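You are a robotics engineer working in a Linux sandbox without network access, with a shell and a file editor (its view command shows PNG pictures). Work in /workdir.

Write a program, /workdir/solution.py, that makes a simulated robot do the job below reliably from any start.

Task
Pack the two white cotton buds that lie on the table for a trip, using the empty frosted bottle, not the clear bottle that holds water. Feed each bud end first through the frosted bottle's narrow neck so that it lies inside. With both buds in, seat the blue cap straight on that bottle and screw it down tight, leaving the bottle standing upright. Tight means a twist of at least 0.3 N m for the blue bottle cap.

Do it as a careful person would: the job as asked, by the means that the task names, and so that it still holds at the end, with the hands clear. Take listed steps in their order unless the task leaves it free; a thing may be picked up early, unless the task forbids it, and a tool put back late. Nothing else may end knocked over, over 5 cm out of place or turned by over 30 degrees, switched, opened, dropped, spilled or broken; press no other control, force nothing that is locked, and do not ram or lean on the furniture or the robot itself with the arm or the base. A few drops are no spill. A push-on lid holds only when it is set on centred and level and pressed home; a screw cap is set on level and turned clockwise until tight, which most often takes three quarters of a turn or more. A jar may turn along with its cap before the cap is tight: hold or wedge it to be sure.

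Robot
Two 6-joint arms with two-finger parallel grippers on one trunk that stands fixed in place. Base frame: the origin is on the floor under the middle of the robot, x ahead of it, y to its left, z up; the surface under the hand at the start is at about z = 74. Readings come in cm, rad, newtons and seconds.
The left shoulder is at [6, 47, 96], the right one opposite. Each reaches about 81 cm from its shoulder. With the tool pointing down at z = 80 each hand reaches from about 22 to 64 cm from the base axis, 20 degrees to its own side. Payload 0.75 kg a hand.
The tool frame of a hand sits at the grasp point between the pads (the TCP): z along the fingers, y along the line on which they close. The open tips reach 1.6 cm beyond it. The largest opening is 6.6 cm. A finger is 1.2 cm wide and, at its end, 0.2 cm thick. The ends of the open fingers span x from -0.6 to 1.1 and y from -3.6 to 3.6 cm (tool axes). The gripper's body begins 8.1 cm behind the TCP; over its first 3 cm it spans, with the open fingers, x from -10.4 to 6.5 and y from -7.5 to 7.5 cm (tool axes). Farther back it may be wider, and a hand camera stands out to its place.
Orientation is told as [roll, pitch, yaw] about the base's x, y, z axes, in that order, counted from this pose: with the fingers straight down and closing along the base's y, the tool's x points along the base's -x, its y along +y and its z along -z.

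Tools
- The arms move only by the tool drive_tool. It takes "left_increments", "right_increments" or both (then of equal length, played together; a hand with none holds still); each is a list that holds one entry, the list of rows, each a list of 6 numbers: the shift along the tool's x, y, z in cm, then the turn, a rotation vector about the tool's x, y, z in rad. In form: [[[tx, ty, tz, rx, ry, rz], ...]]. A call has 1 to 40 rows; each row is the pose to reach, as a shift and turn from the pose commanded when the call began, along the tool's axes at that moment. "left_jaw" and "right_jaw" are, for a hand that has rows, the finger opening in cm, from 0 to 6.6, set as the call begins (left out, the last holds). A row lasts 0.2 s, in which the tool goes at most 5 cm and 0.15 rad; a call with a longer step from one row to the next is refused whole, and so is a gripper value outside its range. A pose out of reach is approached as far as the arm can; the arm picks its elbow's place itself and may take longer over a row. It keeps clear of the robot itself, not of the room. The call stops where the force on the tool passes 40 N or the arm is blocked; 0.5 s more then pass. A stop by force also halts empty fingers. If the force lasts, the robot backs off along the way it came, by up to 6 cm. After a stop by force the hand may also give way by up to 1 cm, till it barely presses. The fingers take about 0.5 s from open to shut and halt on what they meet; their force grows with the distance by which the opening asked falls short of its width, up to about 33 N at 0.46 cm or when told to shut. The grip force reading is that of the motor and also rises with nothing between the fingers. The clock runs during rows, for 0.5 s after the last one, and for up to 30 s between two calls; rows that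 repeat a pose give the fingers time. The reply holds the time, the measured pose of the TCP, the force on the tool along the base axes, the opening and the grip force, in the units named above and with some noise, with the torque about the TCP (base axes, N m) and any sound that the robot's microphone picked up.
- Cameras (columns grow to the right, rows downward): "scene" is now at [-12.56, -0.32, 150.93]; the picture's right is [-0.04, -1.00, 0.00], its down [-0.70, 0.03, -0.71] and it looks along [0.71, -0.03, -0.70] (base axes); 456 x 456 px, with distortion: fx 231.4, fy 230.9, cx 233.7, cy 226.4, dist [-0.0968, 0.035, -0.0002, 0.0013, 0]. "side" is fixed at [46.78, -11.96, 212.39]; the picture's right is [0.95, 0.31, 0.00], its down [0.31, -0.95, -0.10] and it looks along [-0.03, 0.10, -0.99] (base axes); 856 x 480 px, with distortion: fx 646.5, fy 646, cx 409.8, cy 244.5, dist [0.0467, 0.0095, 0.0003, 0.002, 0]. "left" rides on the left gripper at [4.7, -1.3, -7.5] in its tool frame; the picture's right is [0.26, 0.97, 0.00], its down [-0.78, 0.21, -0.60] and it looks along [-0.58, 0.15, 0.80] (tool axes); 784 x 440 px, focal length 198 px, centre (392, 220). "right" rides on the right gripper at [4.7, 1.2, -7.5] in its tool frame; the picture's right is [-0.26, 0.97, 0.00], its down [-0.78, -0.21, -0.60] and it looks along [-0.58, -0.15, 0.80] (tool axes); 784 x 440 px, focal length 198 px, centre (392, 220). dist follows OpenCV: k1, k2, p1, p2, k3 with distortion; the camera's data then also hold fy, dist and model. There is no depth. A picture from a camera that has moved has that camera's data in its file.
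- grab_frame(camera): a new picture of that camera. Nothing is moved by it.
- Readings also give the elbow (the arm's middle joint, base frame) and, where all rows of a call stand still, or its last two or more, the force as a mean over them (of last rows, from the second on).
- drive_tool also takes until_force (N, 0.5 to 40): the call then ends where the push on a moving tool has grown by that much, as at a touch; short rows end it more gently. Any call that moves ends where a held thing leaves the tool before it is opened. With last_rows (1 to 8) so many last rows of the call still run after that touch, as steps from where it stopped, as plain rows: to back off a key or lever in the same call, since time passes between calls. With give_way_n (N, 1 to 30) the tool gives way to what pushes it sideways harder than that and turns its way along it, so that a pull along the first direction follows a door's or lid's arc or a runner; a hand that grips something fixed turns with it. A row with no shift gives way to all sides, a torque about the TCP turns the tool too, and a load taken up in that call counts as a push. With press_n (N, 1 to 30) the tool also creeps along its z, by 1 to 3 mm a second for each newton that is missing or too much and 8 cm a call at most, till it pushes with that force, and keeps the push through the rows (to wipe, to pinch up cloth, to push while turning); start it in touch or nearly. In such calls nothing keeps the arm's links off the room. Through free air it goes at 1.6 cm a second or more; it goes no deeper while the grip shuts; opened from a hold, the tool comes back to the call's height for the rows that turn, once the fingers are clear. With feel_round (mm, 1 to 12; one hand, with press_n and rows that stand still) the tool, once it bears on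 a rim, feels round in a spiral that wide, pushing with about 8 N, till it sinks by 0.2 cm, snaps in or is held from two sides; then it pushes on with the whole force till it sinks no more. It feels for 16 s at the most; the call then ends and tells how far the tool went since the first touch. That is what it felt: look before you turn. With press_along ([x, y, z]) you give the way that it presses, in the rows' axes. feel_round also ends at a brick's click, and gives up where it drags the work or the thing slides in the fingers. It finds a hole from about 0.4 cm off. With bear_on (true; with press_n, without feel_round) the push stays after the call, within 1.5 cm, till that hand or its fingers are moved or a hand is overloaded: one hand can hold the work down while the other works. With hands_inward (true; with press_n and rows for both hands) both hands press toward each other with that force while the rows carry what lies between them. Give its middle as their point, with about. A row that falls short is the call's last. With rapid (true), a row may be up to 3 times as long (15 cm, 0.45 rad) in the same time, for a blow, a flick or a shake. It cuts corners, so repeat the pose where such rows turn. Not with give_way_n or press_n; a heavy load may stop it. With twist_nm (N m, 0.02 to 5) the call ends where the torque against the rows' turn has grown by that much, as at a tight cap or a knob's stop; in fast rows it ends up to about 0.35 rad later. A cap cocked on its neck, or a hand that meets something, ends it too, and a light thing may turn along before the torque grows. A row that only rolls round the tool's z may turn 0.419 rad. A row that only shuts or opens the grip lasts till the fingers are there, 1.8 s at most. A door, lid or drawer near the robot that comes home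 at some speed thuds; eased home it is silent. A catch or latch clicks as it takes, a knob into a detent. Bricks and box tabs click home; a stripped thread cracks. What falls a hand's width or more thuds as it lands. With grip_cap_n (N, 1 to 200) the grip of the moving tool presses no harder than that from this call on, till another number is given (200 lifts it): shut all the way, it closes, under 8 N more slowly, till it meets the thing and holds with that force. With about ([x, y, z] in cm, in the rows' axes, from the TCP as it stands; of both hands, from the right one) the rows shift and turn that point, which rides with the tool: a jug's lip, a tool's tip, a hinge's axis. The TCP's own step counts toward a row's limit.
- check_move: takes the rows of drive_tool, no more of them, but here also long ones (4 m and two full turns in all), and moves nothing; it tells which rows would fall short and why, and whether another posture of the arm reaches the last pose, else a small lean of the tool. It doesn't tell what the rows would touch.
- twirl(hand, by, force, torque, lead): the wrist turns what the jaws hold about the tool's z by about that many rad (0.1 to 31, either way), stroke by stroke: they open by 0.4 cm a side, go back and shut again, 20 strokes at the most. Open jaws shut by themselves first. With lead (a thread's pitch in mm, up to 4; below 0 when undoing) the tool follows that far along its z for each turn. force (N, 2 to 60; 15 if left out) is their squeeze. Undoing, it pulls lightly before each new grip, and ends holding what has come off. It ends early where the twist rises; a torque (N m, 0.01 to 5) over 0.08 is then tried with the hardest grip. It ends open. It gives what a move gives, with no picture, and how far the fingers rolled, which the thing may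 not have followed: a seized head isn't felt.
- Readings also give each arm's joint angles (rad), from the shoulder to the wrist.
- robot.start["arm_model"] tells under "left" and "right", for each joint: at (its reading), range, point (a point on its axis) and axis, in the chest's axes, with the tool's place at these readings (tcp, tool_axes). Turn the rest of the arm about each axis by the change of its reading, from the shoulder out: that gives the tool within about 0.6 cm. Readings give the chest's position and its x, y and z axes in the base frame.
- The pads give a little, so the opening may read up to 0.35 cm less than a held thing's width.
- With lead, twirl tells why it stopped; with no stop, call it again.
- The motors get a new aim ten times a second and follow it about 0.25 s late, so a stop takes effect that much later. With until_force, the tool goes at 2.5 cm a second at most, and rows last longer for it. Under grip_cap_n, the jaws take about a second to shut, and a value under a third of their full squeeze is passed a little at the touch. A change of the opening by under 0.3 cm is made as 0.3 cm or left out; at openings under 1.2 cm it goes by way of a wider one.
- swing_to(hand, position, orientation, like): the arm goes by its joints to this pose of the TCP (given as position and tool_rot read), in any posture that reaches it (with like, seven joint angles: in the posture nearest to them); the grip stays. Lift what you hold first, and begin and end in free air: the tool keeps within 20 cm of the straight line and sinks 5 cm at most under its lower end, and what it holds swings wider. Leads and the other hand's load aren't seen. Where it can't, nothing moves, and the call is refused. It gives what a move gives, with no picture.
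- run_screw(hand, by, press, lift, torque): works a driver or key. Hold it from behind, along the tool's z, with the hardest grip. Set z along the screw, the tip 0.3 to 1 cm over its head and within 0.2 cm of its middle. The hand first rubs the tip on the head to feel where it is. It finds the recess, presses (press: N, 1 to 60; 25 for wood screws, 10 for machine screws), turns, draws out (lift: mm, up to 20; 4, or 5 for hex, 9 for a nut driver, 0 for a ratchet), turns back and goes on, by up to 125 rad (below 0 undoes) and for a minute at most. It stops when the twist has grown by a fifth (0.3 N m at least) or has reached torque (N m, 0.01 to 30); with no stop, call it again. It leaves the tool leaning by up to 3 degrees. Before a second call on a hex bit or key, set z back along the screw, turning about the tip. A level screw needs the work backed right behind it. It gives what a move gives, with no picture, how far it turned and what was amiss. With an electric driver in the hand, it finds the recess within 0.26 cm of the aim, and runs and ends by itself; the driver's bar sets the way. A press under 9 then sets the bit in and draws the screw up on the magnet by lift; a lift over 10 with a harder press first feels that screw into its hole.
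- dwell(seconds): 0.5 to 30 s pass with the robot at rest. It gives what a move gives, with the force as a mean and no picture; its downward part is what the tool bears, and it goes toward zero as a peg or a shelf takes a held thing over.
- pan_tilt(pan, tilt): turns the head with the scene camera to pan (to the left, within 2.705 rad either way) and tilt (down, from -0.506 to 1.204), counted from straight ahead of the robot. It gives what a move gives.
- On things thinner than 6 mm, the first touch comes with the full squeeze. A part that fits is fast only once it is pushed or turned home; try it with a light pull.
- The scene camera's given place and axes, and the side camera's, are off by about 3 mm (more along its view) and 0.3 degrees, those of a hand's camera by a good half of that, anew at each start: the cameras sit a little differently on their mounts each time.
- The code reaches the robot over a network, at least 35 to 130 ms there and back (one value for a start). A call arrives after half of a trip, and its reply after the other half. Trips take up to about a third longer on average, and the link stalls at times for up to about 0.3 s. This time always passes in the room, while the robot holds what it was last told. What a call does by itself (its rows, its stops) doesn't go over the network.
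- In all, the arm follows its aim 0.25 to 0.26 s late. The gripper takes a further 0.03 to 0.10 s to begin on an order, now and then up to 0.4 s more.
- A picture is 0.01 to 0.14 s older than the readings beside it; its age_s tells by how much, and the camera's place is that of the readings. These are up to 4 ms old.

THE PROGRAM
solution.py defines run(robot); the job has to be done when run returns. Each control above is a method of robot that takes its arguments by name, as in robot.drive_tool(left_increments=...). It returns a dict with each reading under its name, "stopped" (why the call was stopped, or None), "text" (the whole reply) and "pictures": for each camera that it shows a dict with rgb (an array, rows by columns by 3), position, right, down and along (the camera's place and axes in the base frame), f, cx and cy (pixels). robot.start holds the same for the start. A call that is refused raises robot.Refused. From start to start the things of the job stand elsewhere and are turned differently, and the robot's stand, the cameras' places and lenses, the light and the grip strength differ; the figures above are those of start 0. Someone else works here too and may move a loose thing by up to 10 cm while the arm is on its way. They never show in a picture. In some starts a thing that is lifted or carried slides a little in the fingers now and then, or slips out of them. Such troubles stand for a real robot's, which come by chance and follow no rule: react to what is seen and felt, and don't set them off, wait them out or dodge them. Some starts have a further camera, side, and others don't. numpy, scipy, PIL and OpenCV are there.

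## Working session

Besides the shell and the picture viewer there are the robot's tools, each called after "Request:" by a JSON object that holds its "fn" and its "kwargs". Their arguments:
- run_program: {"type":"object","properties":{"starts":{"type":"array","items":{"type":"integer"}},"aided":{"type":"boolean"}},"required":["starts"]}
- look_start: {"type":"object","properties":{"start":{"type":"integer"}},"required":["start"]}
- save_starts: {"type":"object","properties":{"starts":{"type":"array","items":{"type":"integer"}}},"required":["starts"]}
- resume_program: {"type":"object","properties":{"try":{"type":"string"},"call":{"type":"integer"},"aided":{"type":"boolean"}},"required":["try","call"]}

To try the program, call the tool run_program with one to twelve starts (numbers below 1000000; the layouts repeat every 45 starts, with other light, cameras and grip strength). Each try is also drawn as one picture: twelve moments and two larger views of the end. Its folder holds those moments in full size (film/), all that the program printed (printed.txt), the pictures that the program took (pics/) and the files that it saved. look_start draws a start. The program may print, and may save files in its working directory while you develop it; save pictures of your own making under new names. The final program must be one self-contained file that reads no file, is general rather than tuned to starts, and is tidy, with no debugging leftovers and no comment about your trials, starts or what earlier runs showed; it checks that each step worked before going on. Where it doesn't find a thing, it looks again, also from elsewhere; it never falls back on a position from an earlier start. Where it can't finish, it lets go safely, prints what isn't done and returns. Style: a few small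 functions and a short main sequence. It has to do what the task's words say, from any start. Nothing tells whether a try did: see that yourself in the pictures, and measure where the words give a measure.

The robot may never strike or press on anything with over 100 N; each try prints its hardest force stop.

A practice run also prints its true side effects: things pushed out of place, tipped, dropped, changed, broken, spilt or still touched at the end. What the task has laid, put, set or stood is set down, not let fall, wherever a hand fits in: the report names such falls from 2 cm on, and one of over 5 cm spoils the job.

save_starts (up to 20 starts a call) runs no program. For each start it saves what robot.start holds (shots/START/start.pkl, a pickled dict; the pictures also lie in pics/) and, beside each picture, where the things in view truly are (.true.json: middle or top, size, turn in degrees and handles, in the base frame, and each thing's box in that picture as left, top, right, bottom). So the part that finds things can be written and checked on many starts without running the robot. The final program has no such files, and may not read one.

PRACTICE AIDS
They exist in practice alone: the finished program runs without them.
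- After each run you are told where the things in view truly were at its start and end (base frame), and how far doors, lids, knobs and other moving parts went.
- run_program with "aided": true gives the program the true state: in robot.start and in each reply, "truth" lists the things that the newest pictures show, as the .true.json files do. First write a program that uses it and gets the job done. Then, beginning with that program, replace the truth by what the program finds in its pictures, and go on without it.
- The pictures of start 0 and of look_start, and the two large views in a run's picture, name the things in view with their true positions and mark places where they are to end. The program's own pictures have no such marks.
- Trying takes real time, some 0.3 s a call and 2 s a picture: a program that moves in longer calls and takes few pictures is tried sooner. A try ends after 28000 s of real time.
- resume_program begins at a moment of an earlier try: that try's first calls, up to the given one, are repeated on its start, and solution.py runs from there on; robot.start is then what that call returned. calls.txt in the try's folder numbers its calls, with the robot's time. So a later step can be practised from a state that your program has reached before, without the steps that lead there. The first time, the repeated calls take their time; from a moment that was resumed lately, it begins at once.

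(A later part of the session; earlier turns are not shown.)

```bash
cd /workdir; ls -la . dev dev/parts runs | head -100
```

```text
.:
total 40
drwxr-xr-x  7 agent agent 4096 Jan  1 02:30 .
drwxr-xr-x 22 root  root  4096 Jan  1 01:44 ..
drwxr-xr-x  3 agent agent 4096 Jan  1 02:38 dev
drwxr-xr-x  2 agent agent 4096 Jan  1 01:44 pics
drwxr-xr-x 10 agent agent 4096 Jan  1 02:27 runs
drwxr-xr-x 47 agent agent 4096 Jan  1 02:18 shots
-rw-r--r--  1 agent agent 4438 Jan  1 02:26 solution.py
drwxr-xr-x  3 agent agent 4096 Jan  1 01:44 start0

dev:
total 88
drwxr-xr-x 3 agent agent 4096 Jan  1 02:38 .
drwxr-xr-x 7 agent agent 4096 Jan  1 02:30 ..
-rw-r--r-- 1 agent agent 1726 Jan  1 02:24 align.py
-rw-r--r-- 1 agent agent  586 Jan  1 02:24 an1.py
-rw-r--r-- 1 agent agent 2197 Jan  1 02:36 an10.py
-rw-r--r-- 1 agent agent  685 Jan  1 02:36 an11.py
-rw-r--r-- 1 agent agent 1948 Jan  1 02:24 an2.py
-rw-r--r-- 1 agent agent 1208 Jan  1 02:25 an3.py
-rw-r--r-- 1 agent agent  874 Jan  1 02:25 an4.py
-rw-r--r-- 1 agent agent  695 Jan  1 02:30 an5.py
-rw-r--r-- 1 agent agent  900 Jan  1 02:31 an6.py
-rw-r--r-- 1 agent agent 1311 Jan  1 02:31 an7.py
-rw-r--r-- 1 agent agent 1373 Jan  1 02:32 an8.py
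-rw-r--r-- 1 agent agent 2248 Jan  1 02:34 an9.py
-rw-r--r-- 1 agent agent 1861 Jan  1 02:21 base0.py
-rw-r--r-- 1 agent agent 3266 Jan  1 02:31 bundle.py
-rw-r--r-- 1 agent agent 1102 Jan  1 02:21 exp1.py
-rw-r--r-- 1 agent agent 2577 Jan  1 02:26 exp2.py
-rw-r--r-- 1 agent agent 1690 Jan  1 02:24 geo.py
-rw-r--r-- 1 agent agent 1109 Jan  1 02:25 kin.py
drwxr-xr-x 2 agent agent 4096 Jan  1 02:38 parts
-rw-r--r-- 1 agent agent 1043 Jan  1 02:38 t_scene.py

dev/parts:
total 48
drwxr-xr-x 2 agent agent 4096 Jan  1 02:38 .
drwxr-xr-x 3 agent agent 4096 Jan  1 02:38 ..
-rw-r--r-- 1 agent agent 5830 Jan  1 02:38 p1.py
-rw-r--r-- 1 agent agent 9718 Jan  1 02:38 p2.py
-rw-r--r-- 1 agent agent 4914 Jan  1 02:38 p3.py
-rw-r--r-- 1 agent agent 9723 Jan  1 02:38 p4.py

runs:
total 40
drwxr-xr-x 10 agent agent 4096 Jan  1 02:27 .
drwxr-xr-x  7 agent agent 4096 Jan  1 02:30 ..
drwxr-xr-x  3 agent agent 4096 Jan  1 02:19 004_start19
drwxr-xr-x  4 agent agent 4096 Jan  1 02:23 005_start6
drwxr-xr-x  4 agent agent 4096 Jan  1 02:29 006_start0
drwxr-xr-x  4 agent agent 4096 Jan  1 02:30 006_start100
drwxr-xr-x  4 agent agent 4096 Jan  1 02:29 006_start19
drwxr-xr-x  4 agent agent 4096 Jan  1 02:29 006_start33
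drwxr-xr-x  4 agent agent 4096 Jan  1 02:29 006_start6
drwxr-xr-x  4 agent agent 4096 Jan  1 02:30 006_start61
```

```bash
cd /workdir; cat dev/parts/p1.py dev/parts/p2.py
```

```text
"""Pack two cotton buds into the frosted bottle and screw its blue cap down tight.

The arms' readings are off by several degrees, so each arm first calibrates itself by
matching its camera's pictures of the table to the head camera's. All poses below are
4x4 matrices in that common frame. Lengths are in cm, angles in rad.
"""
import copy
import itertools

import cv2
import numpy as np
from scipy import ndimage
from scipy.optimize import least_squares
from scipy.spatial.transform import Rotation

TABLE = 74.0
AREA = (20, 76, -44, 48)                # the part of the table that is searched: x, x, y, y
UP = np.array([0.0, 0.0, 1.0])
DOWN = np.diag([-1.0, 1.0, -1.0])       # the tool's axes with the fingers straight down
TIP = 1.6                               # how far the fingertips reach beyond the TCP
PAD = 0.22                              # the middle of the fingertips along the tool's x

# Round things, as (height, radius) along their outline.
BOTTLE = [(0, 2.7), (0.5, 3.0), (10.8, 3.0), (12.2, 2.65), (14.4, 1.58), (14.55, 1.78),
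          (14.85, 1.78), (14.9, 1.52), (16.3, 1.52)]
RING = [(14.55, 1.78), (14.85, 1.78)]
CAP = [(0, 1.8), (1.6, 1.8)]
RIM, CAP_HEIGHT = BOTTLE[-1][0], CAP[-1][0]
BUD_LENGTH, BUD_AXIS = 7.4, 0.23


class Trouble(Exception):
    """A step could not be done."""


# ---------------------------------------------------------------- poses and pictures

def turn(vector):
    return Rotation.from_rotvec(vector).as_matrix()


def turn_of(matrix):
    return Rotation.from_matrix(matrix[:3, :3]).as_rotvec()


def pose(position=(0, 0, 0), axes=np.eye(3)):
    result = np.eye(4)
    result[:3, :3], result[:3, 3] = axes, position
    return result


def aim(position, yaw, pitch=0.0, spin=0.0):
    """A tool pose: fingers down, then raised by pitch toward yaw, then spun about themselves."""
    return pose(position, turn(yaw * UP) @ turn([0, -pitch, 0]) @ DOWN @ turn(spin * UP))


def shifted(frame, by):
    return pose(by) @ frame


def carry(frame, points):
    return np.asarray(points, float) @ frame[:3, :3].T + frame[:3, 3]


def between(start, end, part):
    swing = turn(part * turn_of(end @ np.linalg.inv(start)))
    return pose(start[:3, 3] + part * (end[:3, 3] - start[:3, 3]), swing @ start[:3, :3])


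def gap(start, end):
    """The distance and the angle between two poses."""
    return length(end[:3, 3] - start[:3, 3]), length(turn_of(end @ np.linalg.inv(start)))


def length(vector):
    return np.linalg.norm(vector, axis=-1)


def heading(angle):
    return np.stack([np.cos(angle), np.sin(angle), 0 * angle], -1)


def bearing(vector):
    return np.arctan2(vector[..., 1], vector[..., 0])


def blur(image, sigma):
    return cv2.GaussianBlur(image, (0, 0), sigma)


def table_grid(step, area=AREA, height=0.0):
    x, y = np.meshgrid(np.arange(area[0], area[1], step), np.arange(area[2], area[3], step), indexing="ij")
    return np.stack([x, y, np.full_like(x, TABLE + height)], -1)


class View:
    """A picture with its camera's pose and the colour measures that the finders use."""

    def __init__(self, picture):
        axes = np.array([picture["right"], picture["down"], picture["along"]], float).T
        self.pose = pose(picture["position"], Rotation.from_matrix(axes).as_matrix())
        self.focal = np.array([picture["f"], picture.get("fy", picture["f"])], float)
        self.centre = np.array([picture["cx"], picture["cy"]], float)
        self.lens = np.array(picture.get("dist", np.zeros(5)), float)
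        self.rgb = np.asarray(picture["rgb"])[..., :3]
        red, green, blue = np.moveaxis(self.rgb.astype(np.float32), -1, 0)
        soft_red, soft_green, soft_blue = (blur(c, 0.8) for c in (red, green, blue))
        wood = (soft_red > 1.45 * soft_green) & (soft_red > 1.6 * soft_blue) & (soft_red > 45)
        level = np.median(red[wood]) if wood.any() else 140.0
        self.wood = wood.astype(np.float32)
        self.grain = np.log(green + 0.3 * red + 10)
        self.white = (0.35 * green + 0.65 * blue - 0.28 * red) / level
        self.pale = (green + blue + 6) / (2 * red + 20)
        self.blue = (0.5 * (green + blue) - red) / (0.5 * (green + blue) + 30)
        self.open = np.ones_like(red)

    @property
    def eye(self):
        return self.pose[:3, 3]

    def moved(self, change):
        """The same picture with the camera shifted and turned about itself."""
        other = copy.copy(self)
        other.pose = pose(self.eye + change[:3], turn(change[3:]) @ self.pose[:3, :3])
        return other

    def project(self, points):
        local = (np.asarray(points, float) - self.eye) @ self.pose[:3, :3]
        x, y = np.moveaxis(local[..., :2] / np.maximum(local[..., 2:], 1e-2), -1, 0)
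        if self.lens.any():
            k1, k2, p1, p2, k3 = self.lens
            r2 = np.minimum(x * x + y * y, 4)
            k = 1 + r2 * (k1 + r2 * (k2 + r2 * k3))
            x, y = (x * k + 2 * p1 * x * y + p2 * (r2 + 2 * x * x),
                    y * k + 2 * p2 * x * y + p1 * (r2 + 2 * y * y))
        return np.clip(np.stack([x, y], -1) * self.focal + self.centre - 0.5, -3e3, 3e3)

    def sample(self, image, points):
        return lookup(image, self.project(points))

    def pixel_size(self, point):
        return length(point - self.eye) / self.focal[0]

    def hide(self, points):
        """Mark what the hull of these points covers as not to be looked at."""
        cv2.fillConvexPoly(self.open, cv2.convexHull(np.round(self.project(points)).astype(np.int32)), 0)


def lookup(image, pixels):
    """The image's values at any array of pixel places; zero outside it."""
    flat = pixels.reshape(-1, 2).astype(np.float32)
    rows = np.resize(flat, (-(-len(flat) // 1024), 1024, 2))
    return cv2.remap(image, rows, None, cv2.INTER_LINEAR).ravel()[:len(flat)].reshape(pixels.shape[:-1])


# ---------------------------------------------------------------- the arms

UPPER_ARM, FOREARM, HAND = np.array([5.955, 0, 30.0]), 30.0, 19.98
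WRIST_TO_TOOL = np.array([[0.0, 0, 1], [0, 1, 0], [-1, 0, 0]])
JOINT_LOW = np.array([-2.9, -1.7, 0.45, -2.9, -1.75, -2.93])
JOINT_HIGH = np.array([2.9, 1.18, 2.95, 2.9, 2.1, 2.93])
# A finger as slices: (z, least x, most x, thickness).
FINGER = [(1.7, -0.45, 0.9, 0.35), (-4.3, -1.7, 2.3, 1.4), (-5.7, -1.9, 3.0, 1.8), (-7.0, -1.9, 2.6, 2.2)]


def finger_points(opening, side):
    return np.array([[x, side * (opening / 2 + y), z] for z, low, high, thick in FINGER
                     for x in (low, high) for y in (-0.05, thick)])


class Link:
    """The robot with its latest readings."""

    def __init__(self, robot):
        self.robot, self.readings = robot, robot.start

    def call(self, name, **arguments):
        try:
            self.readings = getattr(self.robot, name)(**arguments)
        except self.robot.Refused as refusal:
            raise Trouble(f"{name} was refused: {refusal}") from None
        return self.readings

    def picture(self, camera):
        return View(self.robot.grab_frame(camera=camera)["pictures"][camera])


class Arm:
    """One arm: its kinematics, its calibration, and moves that allow for sag and friction."""

    def __init__(self, link, name):
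        self.link, self.name = link, name
        self.side = 1 if name == "right" else -1
        start = link.robot.start
        self.shoulder = np.add(start["arm_model"][name]["point"][1], start["chest position"])
        self.error = np.zeros(15)       # joint offsets, base shift, camera shift, camera turn
        self.command = self.read_pose()
        self.jaw = self.opening

    def reading(self, key):
        return self.link.readings[f"{self.name}_{key}"]

    @property
    def opening(self):
        return self.reading("gripper_width")

    @property
    def joints(self):
        return np.delete(self.reading("joint angles"), 2)

    def read_pose(self):
        return pose(self.reading("position"), Rotation.from_euler("xyz", self.reading("tool_rot")).as_matrix() @ DOWN)

    def chain(self, q):
        """The elbow, the wrist and the tool's pose of the ideal arm."""
        upper = turn(self.side * q[0] * UP) @ turn([0, q[1], 0])
        fore = upper @ turn([0, q[2] - np.pi / 2, 0])
        hand = fore @ turn([self.side * q[3], 0, 0]) @ turn([0, q[4], 0]) @ turn([self.side * q[5], 0, 0])
        elbow = self.shoulder + upper @ UPPER_ARM
        wrist = elbow + FOREARM * fore[:, 0]
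        return elbow, wrist, pose(wrist + HAND * hand[:, 0], hand @ WRIST_TO_TOOL)

    def ideal_joints(self, tool):
        """The joint angles at which the ideal arm comes nearest to a pose."""
        wrist = tool[:3, 3] - HAND * tool[:3, 2] - self.shoulder
        reach, upper = length(wrist), length(UPPER_ARM)
        lift = np.arctan2(wrist[2], length(wrist[:2]))
        at_shoulder, at_wrist = (np.arccos(np.clip((reach ** 2 + a * a - b * b) / (2 * reach * a), -1, 1))
                                 for a, b in ((upper, FOREARM), (FOREARM, upper)))
        lean, dip = np.arctan2(UPPER_ARM[2], UPPER_ARM[0]) - lift - at_shoulder, at_wrist - lift
        hand = (turn(bearing(wrist) * UP) @ turn([0, dip, 0])).T @ tool[:3, :3] @ WRIST_TO_TOOL.T
        sign = 1 if hand[2, 0] <= 0 else -1
        roll = np.arctan2(sign * hand[1, 0], -sign * hand[2, 0])
        rest = turn([-roll, 0, 0]) @ hand
        return np.array([self.side * bearing(wrist), lean, dip - lean + np.pi / 2, self.side * roll,
                         np.arctan2(-rest[2, 0], rest[0, 0]), self.side * np.arctan2(-rest[1, 2], rest[1, 1])])

    def correction(self, q, error=None):
        """What turns a pose as it is read into the true one."""
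        error = self.error if error is None else error
        return pose(error[6:9]) @ self.chain(q + error[:6])[2] @ np.linalg.inv(self.chain(q)[2])

    def camera_pose(self, read, q, error=None):
        error = self.error if error is None else error
        return self.correction(q, error) @ read @ pose(error[9:12], turn(error[12:]))

    @property
    def pose(self):
        return self.correction(self.joints) @ self.read_pose()

    def solve(self, goal):
        """The joint readings that put the tool truly at the goal."""
        return self.ideal_joints(shifted(goal, -self.error[6:9])) - self.error[:6]

    def reaches(self, goal):
        q = self.solve(goal)
        return bool(np.all(q > JOINT_LOW) and np.all(q < JOINT_HIGH))

    def toward(self, point):
        return bearing(point - self.shoulder)

    def distance(self, point):
        return length((point - self.shoulder)[..., :2])

    def slack(self, q):
        """How far each joint sags from its command, and how far friction holds it back."""
        elbow, wrist, tool = self.chain(q)
        e, w, t = (np.array([elbow, wrist, tool[:3, 3]]) - self.shoulder) @ heading(self.side * q[0]) / 100
        sag = [0, -7 * e - 35 * w - 11 * t, -22 * (w - e) - 1.5 * (t - e), 0, -10 * (t - w), 0]
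        return np.array(sag) / 1000, np.array([2.5, 8 + 21 * t, 6.5, 2.5, 4, 3.5]) / 1000

    def drive(self, commands, jaw=None, **options):
        """Play a list of commanded poses."""
        back = np.linalg.inv(self.command)
        options[f"{self.name}_increments"] = [[[float(v) for v in (*step[:3, 3], *turn_of(step))]
                                               for step in (back @ c for c in commands)]]
        if jaw is not None:
            self.jaw = options[f"{self.name}_jaw"] = float(jaw)
        reply = self.link.call("drive_tool", **options)
        self.command = commands[-1]
        if reply["stopped"] or "press_n" in options:
            self.resync()
        return reply

    def resync(self):
        """Estimate the commanded pose after the robot has changed it by itself."""
        self.command = self.chain(self.joints + self.slack(self.joints)[0])[2]

    def grip(self, jaw, rows=5, **options):
        self.drive([self.command] * rows, jaw, **options)
        return self.opening

    def swing(self, goal):
        """Go by the joints, through free air."""
        q = self.solve(goal)
        sag, friction = self.slack(q)
        q = q + sag + friction * np.clip((q - self.joints) / 0.02, -1, 1)
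        command = self.chain(q)[2]
        angles = Rotation.from_matrix(command[:3, :3] @ DOWN).as_euler("xyz")
        reply = self.link.call("swing_to", hand=self.name, position=command[:3, 3].tolist(),
                               orientation=angles.tolist(), like=np.insert(q, 2, 0).tolist())
        self.command = command
        if reply["stopped"]:
            self.resync()
            raise Trouble(f"the {self.name} arm was stopped: {reply['stopped']}")

    def line(self, goal, step=1.5, jaw=None, rest=2):
        """Go in a straight line, step cm a row; tells whether the move ran to its end."""
        start = self.pose
        far, angle = gap(start, goal)
        count = int(max(2, np.ceil(far / step), np.ceil(angle / 0.07)))
        before, commands = self.solve(start), []
        drag = np.clip((self.ideal_joints(self.command) - before - self.slack(before)[0])
                       / self.slack(before)[1], -1, 1)
        for part in np.arange(1, count + 1) / count:
            q = self.solve(between(start, goal, part))
            sag, friction = self.slack(q)
            drag = np.clip(drag + (q - before) / 0.002, -1, 1)
            commands.append(self.chain(q + sag + friction * drag)[2])
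            before = q
        commands += commands[-1:] * rest
        return all(not self.drive(commands[i:i + 40], jaw)["stopped"] for i in range(0, len(commands), 40))

    def settle(self, goal, within=0.08, tries=6):
        """Close in on a pose nearby, winding each joint through its friction first."""
        for _ in range(tries):
            far, angle = gap(self.pose, goal)
            if far < within and angle < 0.012:
                break
            now = self.solve(self.pose)
            need = self.solve(goal) - now
            sag, friction = self.slack(now)
            way = np.sign(need) * (abs(need) > within * np.array([0.006, 0.006, 0.01, 0.02, 0.02, 0.04]))
            pull = (self.ideal_joints(self.command) - self.ideal_joints(self.read_pose()) - sag) * way
            change = need * abs(way) + way * np.maximum(0, 0.8 * friction - pull)
            target = self.chain(self.ideal_joints(self.command) + np.clip(change, -0.06, 0.06))[2]
            self.drive([between(self.command, target, 0.5)] + [target] * 3)
        return gap(self.pose, goal)[0]

    def go(self, goal, step=1.5, jaw=None, within=0.08):
        self.line(goal, step, jaw)
        return self.settle(goal, within)

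    def look(self):
        """A picture from the hand's camera, with its true pose and the fingers masked."""
        self.link.call("dwell", seconds=0.5)
        view = self.link.picture(self.name)
        view.read, view.joints, view.tool = view.pose, self.joints, self.pose
        view.pose = self.camera_pose(view.read, view.joints)
        for side in (1, -1):
            points = carry(view.tool, finger_points(self.opening, side))
            for i in range(0, len(points) - 4, 4):
                view.hide(points[i:i + 8])
        return view

    def polar(self, azimuth, radius, height, pitch=0.0, spin=0.0, skew=0.0):
        """A pose given from the arm's own shoulder; the same numbers suit both arms."""
        place = self.shoulder + radius * heading(self.side * azimuth)
        return aim([*place[:2], TABLE + height], self.side * (azimuth + skew), pitch, self.side * spin)

    def park(self):
        self.swing(self.polar(0.0, 28, 38))
```

```bash
cd /workdir; cat dev/parts/p3.py dev/parts/p4.py; cat dev/t_scene.py
```

```text
# ---------------------------------------------------------------- calibration by the table's grain

def texture(view, grid, step, fine, wide):
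    """The table's grain from above, band-passed and of even contrast, and where it is seen."""
    pixels, rays = view.project(grid), grid - view.eye
    seen = lookup(cv2.erode(view.wood * view.open, np.ones((5, 5), np.uint8), borderValue=0), pixels) > 0.99
    seen = (seen & (length(rays[..., :2]) < -1.5 * rays[..., 2])).astype(np.float32)

    def mean(image, size):
        return blur(image * seen, size / step) / (blur(seen, size / step) + 1e-4)

    grain = lookup(view.grain, pixels)
    band = mean(grain, fine) - mean(grain, wide)
    return band * seen / np.sqrt(mean(band * band, 2 * wide) + 1e-5), seen * (blur(seen, fine / step) > 0.9)


def rough_match(view, reference, step=0.4, margin=16):
    """The change of a camera's pose that roughly lays its picture on the reference."""
    grid, height, trials = table_grid(step), view.eye[2] - TABLE, []
    known, known_seen = (np.pad(a, margin) for a in texture(reference, grid, step, 0.45, 2.0))
    for yaw, (x, y) in itertools.product(np.arange(-4, 5) * 0.04, [(0, 0), (.07, 0), (-.07, 0), (0, .07), (0, -.07)]):
        change = np.array([height * y, -height * x, 0, x, y, yaw])
        band, seen = texture(view.moved(change), grid, step, 0.45, 2.0)
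        overlap = cv2.matchTemplate(known_seen, seen, cv2.TM_CCORR).clip(0)
        score = cv2.matchTemplate(known * known_seen, band * seen, cv2.TM_CCORR) / np.sqrt(overlap + 200)
        change[:2] += (np.array(np.unravel_index(score.argmax(), score.shape)) - margin) * step
        trials.append((score.max(), change))
    return max(trials, key=lambda trial: trial[0])[1]


def grain_equations(views, step, fine, wide):
    """Normal equations for the pose changes that make all pictures agree on the grain."""
    grid = table_grid(step)
    bands, weights = map(np.array, zip(*(texture(v, grid, step, fine, wide) for v in views)))
    misfit = (bands - (bands * weights).sum(0) / (weights.sum(0) + 1e-6)) ** 2 * weights
    weights = weights / (1 + np.array([blur(m, wide / step) for m in misfit]) / 0.2)
    total = weights.sum(0) + 1e-6
    common = (bands * weights).sum(0) / total
    used = ndimage.binary_erosion((weights > 0).sum(0) >= 2)
    slope = np.stack(np.gradient(common, step), -1)[used]
    normal, right, weighted, agreement = np.zeros((6 * len(views),) * 2), [], [], []
    for i, (view, band, weight) in enumerate(zip(views, bands[:, used], weights[:, used])):
        rays = grid[used] - view.eye
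        shift = np.c_[slope, -(slope * rays[:, :2]).sum(1) / rays[:, 2]]
        jacobian = np.c_[shift, np.cross(rays, shift)]
        weighted.append(jacobian * weight[:, None])
        normal[6 * i:6 * i + 6, 6 * i:6 * i + 6] = jacobian.T @ weighted[-1]
        right.append(weighted[-1].T @ (band - common[used]))
        others = (common[used] * total[used] - band * weight) / (total[used] - weight + 1e-6) * (weight > 0)
        agreement.append(band @ others / (length(band * (weight > 0)) * length(others) + 1e-6))
    weighted, scale = np.hstack(weighted), (step / fine) ** 2 / 3.6
    return scale * (normal - weighted.T @ (weighted / total[used, None])), scale * np.concatenate(right), agreement


def align(reference, views):
    """The views at their true poses, reference first, with each one's spread and agreement."""
    changes = np.array([np.zeros(6)] + [rough_match(v, reference) for v in views])
    spread = np.array([[0.003, 0.003, 0.3, 0.005, 0.005, 1e-4]] + [[3, 3, 3, 0.2, 0.2, 0.2]] * len(views))
    prior, views = np.diag(spread.ravel() ** -2), [reference] + views
    for level in [(0.4, 0.6, 2.5)] * 7 + [(0.4, 0.4, 1.6)] * 7 + [(0.25, 0.25, 1.0)] * 8:
        normal, right, agreement = grain_equations([v.moved(c) for v, c in zip(views, changes)], *level)
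        changes += np.linalg.solve(normal + prior, right - prior @ changes.ravel()).reshape(-1, 6)
    spread = np.sqrt(np.diag(np.linalg.inv(normal + prior))).reshape(-1, 6)
    return [v.moved(c) for v, c in zip(views, changes)], spread, np.array(agreement)


def fit_errors(arm, views, spread):
    """Set the arm's errors so that they explain the cameras' true poses; gives the misfit in cm."""
    usual = np.r_[np.radians([1, 0.5, 0.4, 3, 3, 3.5]), 1, 1, 0.6, [0.18] * 3, [0.004] * 3]
    spread = np.hypot(spread, [0.03] * 3 + [0.001] * 3)

    def misfit(error):
        poses = [arm.camera_pose(v.read, v.joints, error) for v in views]
        return np.array([[*(p[:3, 3] - v.eye), *turn_of(p @ np.linalg.inv(v.pose))] for p, v in zip(poses, views)])

    for loss in ("linear", "soft_l1"):
        arm.error = least_squares(lambda e: np.r_[(misfit(e) / spread).ravel(), e / usual], arm.error,
                                  x_scale=usual, loss=loss, f_scale=2.5).x
    return np.median(length(misfit(arm.error)[:, :3]))


# ---------------------------------------------------------------- finding things

def outline(shape, eye):
    """The points of an upright round thing that lie on its outline from eye, and their normals."""
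    knots, radii = np.array(shape, float).T
    heights = np.union1d(knots, np.arange(knots[0], knots[-1], 0.4))
    radii = np.interp(heights, knots, radii)
    normals = np.tile(heading(np.linspace(0, 2 * np.pi, 90, endpoint=False)), (len(heights), 1, 1))
    points = normals * radii[:, None, None] + heights[:, None, None] * UP
    rays = points - eye
    passing = eye[:2] + rays[..., None, :2] * ((heights - eye[2]) / (rays[..., 2:] - 1e-9))[..., None]
    depth = (radii - length(passing)).max(-1)
    on_it = (depth < 0.004) | ((depth < 0.05) & (depth <= np.roll(depth, 1, 1)) & (depth <= np.roll(depth, -1, 1)))
    return points[on_it], normals[on_it]


def outline_scores(view, image, shape, places, full):
    """How well the image shows the shape's outline, for each place where it may stand."""
    rays = view.eye - places
    rings, scores = np.round(np.log(length(rays[:, :2]) + 8) / 0.05), np.zeros(len(places))
    for ring in np.unique(rings):
        chosen = rings == ring
        eye = np.array([length(rays[chosen, :2]).mean(), 0, rays[chosen, 2].mean()])
        points, normals = outline(shape, eye)
        few = np.linspace(0, len(points) - 1, 70).astype(int)
        turns = turn(bearing(rays[chosen])[:, None] * UP)
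        width = max(0.55, 1.6 * length(eye) / view.focal[0])
        inner, outer = (view.project(places[chosen, None] + (points + w * normals)[few] @ turns.transpose(0, 2, 1))
                        for w in (-width, width))
        seen = lookup(view.open, inner) * lookup(view.open, outer)
        contrast = np.clip((lookup(image, inner) - lookup(image, outer)) / full, -1, 1)
        scores[chosen] = (contrast * seen).sum(1) / np.maximum(seen.sum(1), 0.6 * len(few))
    return scores


def edges(view, image, shape, frame, reach, least):
    """Where the image falls off along the normals of the shape's outline, within reach cm."""
    points, normals = outline(shape, carry(np.linalg.inv(frame), view.eye))
    middle = view.project(carry(frame, points))
    along = view.project(carry(frame, points + 0.02 * np.cross(UP, normals))) - middle
    across = along[:, ::-1] * [1, -1] / length(along)[:, None]
    across *= np.sign(((view.project(carry(frame, points + 0.02 * normals)) - middle) * across).sum(1))[:, None]
    span = max(3.0, reach / view.pixel_size(frame[:3, 3] + points.mean(0)))
    offsets = np.arange(-span - 2, span + 2, 0.25)
    pixels = middle[:, None] + offsets[:, None] * across[:, None]
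    profile = ndimage.gaussian_filter1d(lookup(image, pixels), 3, axis=1)
    fall = (profile[:, :-12] - profile[:, 12:]) * (ndimage.minimum_filter1d(lookup(view.open, pixels), 13)[:, 6:-6] > 0.99)
    best, strength = fall.argmax(1), fall.max(1)
    peak = np.clip(fall - 0.7 * strength[:, None], 0, None) * (abs(np.arange(fall.shape[1]) - best[:, None]) < 10)
    offset = peak @ offsets[6:-6] / (peak.sum(1) + 1e-9)
    good = (strength > least) & (best > 1) & (best < fall.shape[1] - 2)
    return points[good], (middle + offset[:, None] * across)[good], across[good], len(points)


def fit_outline(views, colour, shape, frame, free, least, reaches=(0.9, 0.4, 0.2)):
    """Fit a round thing's pose to its edges; free lists which of its shifts and turns may change.

    Gives the pose and the share of the outline that was found where it should be."""
    def changed(values):
        change = np.zeros(6)
        change[free] = values[:-1]
        return frame @ pose(change[:3], turn(change[3:] / 10))

    def misfit(values, found):
        return np.concatenate([((view.project(carry(changed(values), points)) - pixels) * across).sum(1) + values[-1]
                               for view, (points, pixels, across, _) in zip(views, found)])

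    for reach in reaches:
        found = [edges(view, getattr(view, colour), shape, frame, reach, least) for view in views]
        if sum(len(f[0]) for f in found) < 8:
            return frame, 0.0
        values = np.zeros(len(free) + 1)
        for scale in (2.0, 0.6):
            values = least_squares(lambda v: np.r_[misfit(v, found), 0.3 * v[:-1], 2 * v[-1]], values,
                                   loss="cauchy", f_scale=scale).x
        share = (abs(misfit(values, found)) < 1.0).sum() / sum(f[3] for f in found)
        frame = changed(values)
    return frame, share


def peaks(scores, size, least, most):
    """The indices of the highest local maxima of an array, best first."""
    tops = np.argwhere((scores == ndimage.maximum_filter(scores, size)) & (scores > least))
    return sorted(map(tuple, tops), key=lambda index: -scores[index])[:most]


def around(point, radius):
    return AREA if point is None else (point[0] - radius, point[0] + radius, point[1] - radius, point[1] + radius)


def find_round(view, colour, shape, area, full, least):
    """Places on the table where the shape's outline shows, with their scores, best first."""
    grid = table_grid(0.6, area)
    scores = outline_scores(view, getattr(view, colour), shape, grid.reshape(-1, 3), full).reshape(grid.shape[:2])
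    return [(grid[index], scores[index]) for index in peaks(scores, 7, least, 3)]


def find_bottle(view, near=None, radius=13):
    """Where the frosted bottle stands, or None. Its size and its milky wall tell it from the others."""
    for place, _ in find_round(view, "pale", BOTTLE, around(near, radius), 0.25, 0.5):
        frame, share = fit_outline([view], "pale", BOTTLE, pose(place), [0, 1], 0.1)
        wall = carry(frame, [[x, y, z] for x in (-1, 1) for y in (-1, 1) for z in range(1, 12)])
        seen = view.sample(view.open, wall) > 0.99
        if share > 0.4 and seen.any() and np.percentile(view.sample(view.pale, wall)[seen], 20) > 0.5:
            return frame[:3, 3]
    return None


def find_cap(view, near=None, radius=13):
    """Where the blue cap lies, or None."""
    for place, _ in find_round(view, "blue", CAP, around(near, radius), 0.7, 0.4):
        frame, share = fit_outline([view], "blue", CAP, pose(place), [0, 1], 0.2)
        top = carry(frame, [[x, y, CAP_HEIGHT] for x in (-0.7, 0, 0.7) for y in (-0.7, 0, 0.7)])
        if share > 0.4 and np.median(view.sample(view.blue, top)) > 0.04:
            return frame[:3, 3]
    return None


def ridge_scores(image, valid, step, width, angle):
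    """How much each place looks like the middle of a bright rod of a bud's length at this angle."""
    def box(source, along, across, size):
        offsets = (np.linspace(-size / 2, size / 2, 9) + along)[:, None] * heading(angle)[:2]
        offsets = (offsets + across * heading(angle + np.pi / 2)[:2]) / step
        half = int(abs(offsets).max()) + 1
        kernel = np.zeros((2 * half + 1,) * 2, np.float32)
        np.add.at(kernel, tuple((np.round(offsets).astype(int) + half).T), 1 / 9)
        return cv2.filter2D(source, -1, kernel, borderType=cv2.BORDER_CONSTANT)

    def ridge(along, size):
        return box(image, along, 0, size) - np.maximum(*(box(image, along, w, size) for w in (-width, width)))

    body = np.min([ridge(along, 1.7) for along in (-2.55, -0.85, 0.85, 2.55)], 0)
    beyond = np.maximum(ridge(-5.4, 1.5), ridge(5.4, 1.5)).clip(0)
    beside = np.minimum(*(box(valid, 0, w, 7) for w in (-width - 0.5, width + 0.5)))
    return (body - 0.7 * beyond) * (beside > 0.55)


def trace_rod(view, middle, along, across, reach):
    """The middle and direction of a bright rod that lies near the given one, in the same plane."""
    size = view.pixel_size(middle)
    s, t = np.arange(-reach, reach, 0.05), np.arange(-1, 1.001, 0.05) * max(0.6, 3 * size)
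    for _ in range(3):
        strip = view.sample(view.white, middle + s[:, None, None] * along + t[:, None] * across)
        strip = ndimage.gaussian_filter1d(strip, 2, axis=0)
        ridge = (strip - np.maximum(strip[:, :4].mean(1), strip[:, -4:].mean(1))[:, None]).clip(0)
        strength = ridge.max(1)
        inside = np.flatnonzero(strength > 0.45 * np.median(strength[abs(s) < BUD_LENGTH / 2]))
        runs = np.split(inside, np.flatnonzero(np.diff(inside) > 8) + 1)
        run = max(runs, key=len)
        if len(run) < 20:
            break
        weight = (ridge - 0.4 * strength[:, None]).clip(0)[run]
        slope, offset = np.polyfit(s[run], weight @ t / (weight.sum(1) + 1e-9), 1, w=np.sqrt(strength[run]))
        centre = s[run[[0, -1]]].mean()
        middle = middle + centre * along + (offset + slope * centre) * across
        along, across = (along + slope * across) / np.hypot(1, slope), (across - slope * along) / np.hypot(1, slope)
    return middle, along, 0.05 * len(run)


def find_buds(view, near=None, radius=13):
    """The cotton buds on the table, clearest first, as (middle, direction)."""
    step = 0.15
    grid, angles = table_grid(step, around(near, radius + 4), BUD_AXIS), np.arange(48) * np.pi / 48
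    seen, width = view.sample(view.open, grid), max(0.7, 2.2 * view.pixel_size(grid.mean((0, 1))))
    image, wood = blur(view.sample(view.white, grid) * seen, 0.8), view.sample(view.wood, grid)
    scores = np.array([ridge_scores(image, np.maximum(wood, 0.7 - seen), step, width, a) for a in angles])
    best, buds = scores.max(0), []
    for index in peaks(best, 15, 0.05, 6):
        angle = angles[scores[:, index[0], index[1]].argmax()]
        middle, along, size = trace_rod(view, grid[index], heading(angle), heading(angle + np.pi / 2), 5.5)
        if abs(size - BUD_LENGTH) < 1.0 and all(length(middle - b[0]) > 1.5 for b in buds):
            buds.append((middle, along, best[index], size))
    return buds


import pickle,json,sys,time
exec(''.join(open(f'parts/p{i}.py').read() for i in (1,2,3,4)))
np.set_printoptions(suppress=True,linewidth=220,precision=2)
for s in range(int(sys.argv[1]),int(sys.argv[2])):
    d=pickle.load(open(f'/workdir/shots/{s}/start.pkl','rb')); v=View(d['pictures']['scene']); t0=time.time()
    T=[x for c in ('scene','side','left','right') for x in json.load(open(f'/workdir/shots/{s}/pics/000_{c}.true.json'))['things']]
    tr=lambda n:np.array([x['centre'] for x in T if x['name']==n]).reshape(-1,3)
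    err=lambda n,p:None if p is None else (np.round(length(tr(n)[:,:2]-p[:2]).min(),1) if len(tr(n)) else p)
    b=find_bottle(v); t1=time.time(); c=find_cap(v); t2=time.time(); B=find_buds(v); t3=time.time()
    print(s,'bottle',err('frosted bottle',b),[(float(err('frosted bottle',p)),round(float(q),2)) for p,q in find_round(v,'pale',BOTTLE,AREA,0.25,0.4)],'cap',err('blue bottle cap',c),'buds',[(float(err('cotton bud',b[0])),round(float(b[2]),2),round(b[3],1)) for b in B], '' if s%20 else (t1-t0,t2-t1,t3-t2))
```

View /workdir/start0/pics/000_scene.png

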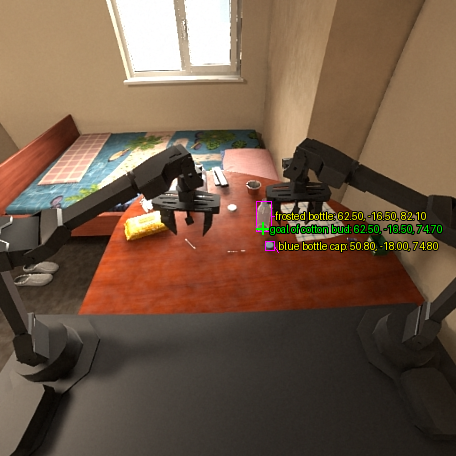

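View /workdir/start0/pics/000_side.png

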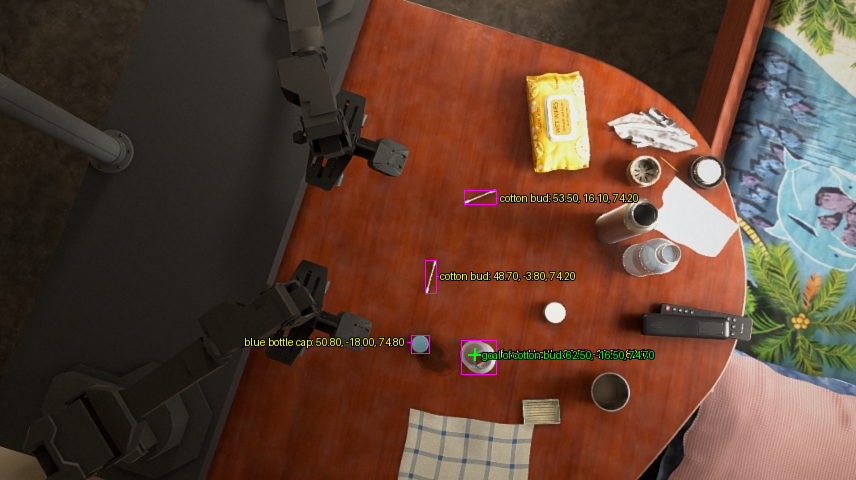

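```bash
cd /workdir; cat dev/exp2.py; cat dev/an5.py; cat runs/006_start0/calls.txt | head -20; cat shots/0/pics/000_scene.true.json | head -c 3000
```

```text
SH={'left':np.array([6,47,96.0]),'right':np.array([6,-47,96.0])}
def fk(h,q):
    s=-1 if h=='left' else 1
    A=np.array([[0,0,s],[0,1,0],[0,1,0],[s,0,0],[0,1,0],[s,0,0]],float)
    P=np.array([[0,0,0],[0,0,0],[5.955,0,30],[25.955,0,30],[35.955,0,30],[46.43,0,30]])+SH[h]
    R=np.eye(3);t=np.zeros(3)
    for i in range(6):
        Q=Rot.from_rotvec(A[i]*(q[i]-(np.pi/2 if i==2 else 0))).as_matrix(); t=t+R@(P[i]-Q@P[i]); R=R@Q
    return R@(SH[h]+[55.93,0,30])+t, R@np.array([[0,0,1],[0,1,0],[-1,0,0]])
def ik(h,p,R,q):
    from scipy.optimize import least_squares
    def f(q):
        a,B=fk(h,q); return np.r_[a-p,20*Rot.from_matrix(B@R.T).as_rotvec()]
    r=least_squares(f,q); return r.x,r.cost
def run(robot):
    g = Rig(robot); t=time.time()
    def swing(h,p,R,seed,look=True):
        q,c=ik(h,np.array(p,float),R,seed)
        try:
            rep=g.call('swing_to',hand=h,position=[float(v) for v in p],orientation=[float(v) for v in rpy_of(R)],like=[float(v) for v in np.insert(q,2,0)])
        except robot.Refused as e:
            print('refused',p,np.round(q,2),c,e); return
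        qm=np.delete(rep[h+'_joint angles'],2)
        print(h,rep['clock'],np.round(q,2),'lag',np.round((q-qm)*1000),rep[h+'_wrist_force'],rep['stopped'],[l for l in rep['text'].split('\n') if not l.startswith(('left_','right_','chest','head','clock')) and 'allow' not in l])
        if look:
            g.call('dwell',seconds=0.6); g.call('grab_frame',camera=h)
    def polar(h,az,r,z,pitch=0,spin=0,dyaw=0,look=True):
        s=-1 if h=='left' else 1
        a=s*az; p=SH[h]+[r*np.cos(a),r*np.sin(a),z-96]
        swing(h,p,frame(a+dyaw,pitch,spin),[az,0,1.6,0,1.3-1.2*pitch,s*spin],look)
    polar('left',0,28,112,look=False); polar('right',0,28,112,look=False)
    g.call('pan_tilt', pan=0.0, tilt=0.85)
    g.call('grab_frame', camera='side'); g.call('grab_frame', camera='scene')
    for h in ('left','right'):
        for a in [(0.5,40,100),(0.9,50,100,0,1.2),(0.9,55,100,0,-1.5),(0.6,55,100,0.3,2.6),(0.8,62,102,0.7,2.8),(0.9,62,106,1.3,2.8),(0.7,66,106,1.4,2.6,0.25),(0.7,66,106,1.4,-2.6,-0.25),(0.9,60,104,0.8,1.5,0.4),(0.6,45,100,0,0),(0.35,33,100,0,-1.0),(0.75,42,99,-0.3,0.3)]:
            polar(h,*a)
        polar(h,0,28,112,look=False)
    # look at the other gripper
    swing('right',[38,-12,105],frame(0),[0.8,0,1.6,0,1.3,0.8],False)
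    swing('left',[38,14,100],frame(-np.pi/2,1.1,0),[0.5,0,1.6,1.0,0.8,0])
    swing('right',[38,-12,105],frame(np.pi/2),[0.8,0,1.6,0,1.3,-0.8],False)
    g.call('grab_frame',camera='left')
    print(time.time()-t)
    g.save()
from align import *
import sys
np.set_printoptions(suppress=True,linewidth=200,precision=2)
def load(run):
    L=pickle.load(open(f'/workdir/runs/{run}/log.pkl','rb'))
    shots=[];last=None
    for n,k,r in L:
        if 'left_position' in r: last=r
        if n=='grab_frame':
            for c,p in r['pictures'].items(): shots.append((c,Cam(p),last,r.get('truth')))
    return shots
if __name__=='__main__':
    sh=load('006_start0')
    a=[s[1].rgb[...,::-1] for s in sh[-2:]]
    sc=[cv2.resize(load(f'006_start{s}')[1][1].rgb[130:300,100:360,::-1],(522,340),interpolation=cv2.INTER_CUBIC) for s in (0,19,61)]
    cv2.imwrite('/tmp/a.png',np.vstack([np.hstack(a)[:,:1566],np.hstack(sc)]))
1 2.1 s swing_to
2 3.9 s swing_to
3 5.0 s pan_tilt
4 5.1 s grab_frame
5 5.2 s grab_frame
6 6.5 s swing_to
7 7.7 s dwell
8 7.8 s grab_frame
9 9.4 s swing_to
10 10.6 s dwell
11 10.7 s grab_frame
12 13.4 s swing_to
13 14.6 s dwell
14 14.7 s grab_frame
15 18.5 s swing_to
16 19.6 s dwell
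17 19.7 s grab_frame
18 21.0 s swing_to
19 22.2 s dwell
20 22.3 s grab_frame
{"time_s": 0.0, "things": [{"name": "cotton bud", "centre": [48.7, -3.8, 74.2], "size": [7.4, 0.5, 0.5], "yaw": 92.0, "tilt": 0, "foot_top_z": [74.0, 74.4]}, {"name": "frosted bottle", "centre": [62.5, -16.5, 82.1], "size": [6.0, 6.0, 16.3], "yaw": -78.0, "tilt": 0, "foot_top_z": [74.0, 90.3], "box": [256, 201, 271, 231]}, {"name": "cotton bud", "centre": [53.5, 16.1, 74.2], "size": [7.4, 0.5, 0.5], "yaw": 40.0, "tilt": 0, "foot_top_z": [74.0, 74.4]}, {"name": "blue bottle cap", "centre": [50.8, -18.0, 74.8], "size": [3.6, 3.6, 1.6], "yaw": -180.0, "tilt": 0, "foot_top_z": [74.0, 75.6], "box": [265, 241, 274, 250]}]}
```

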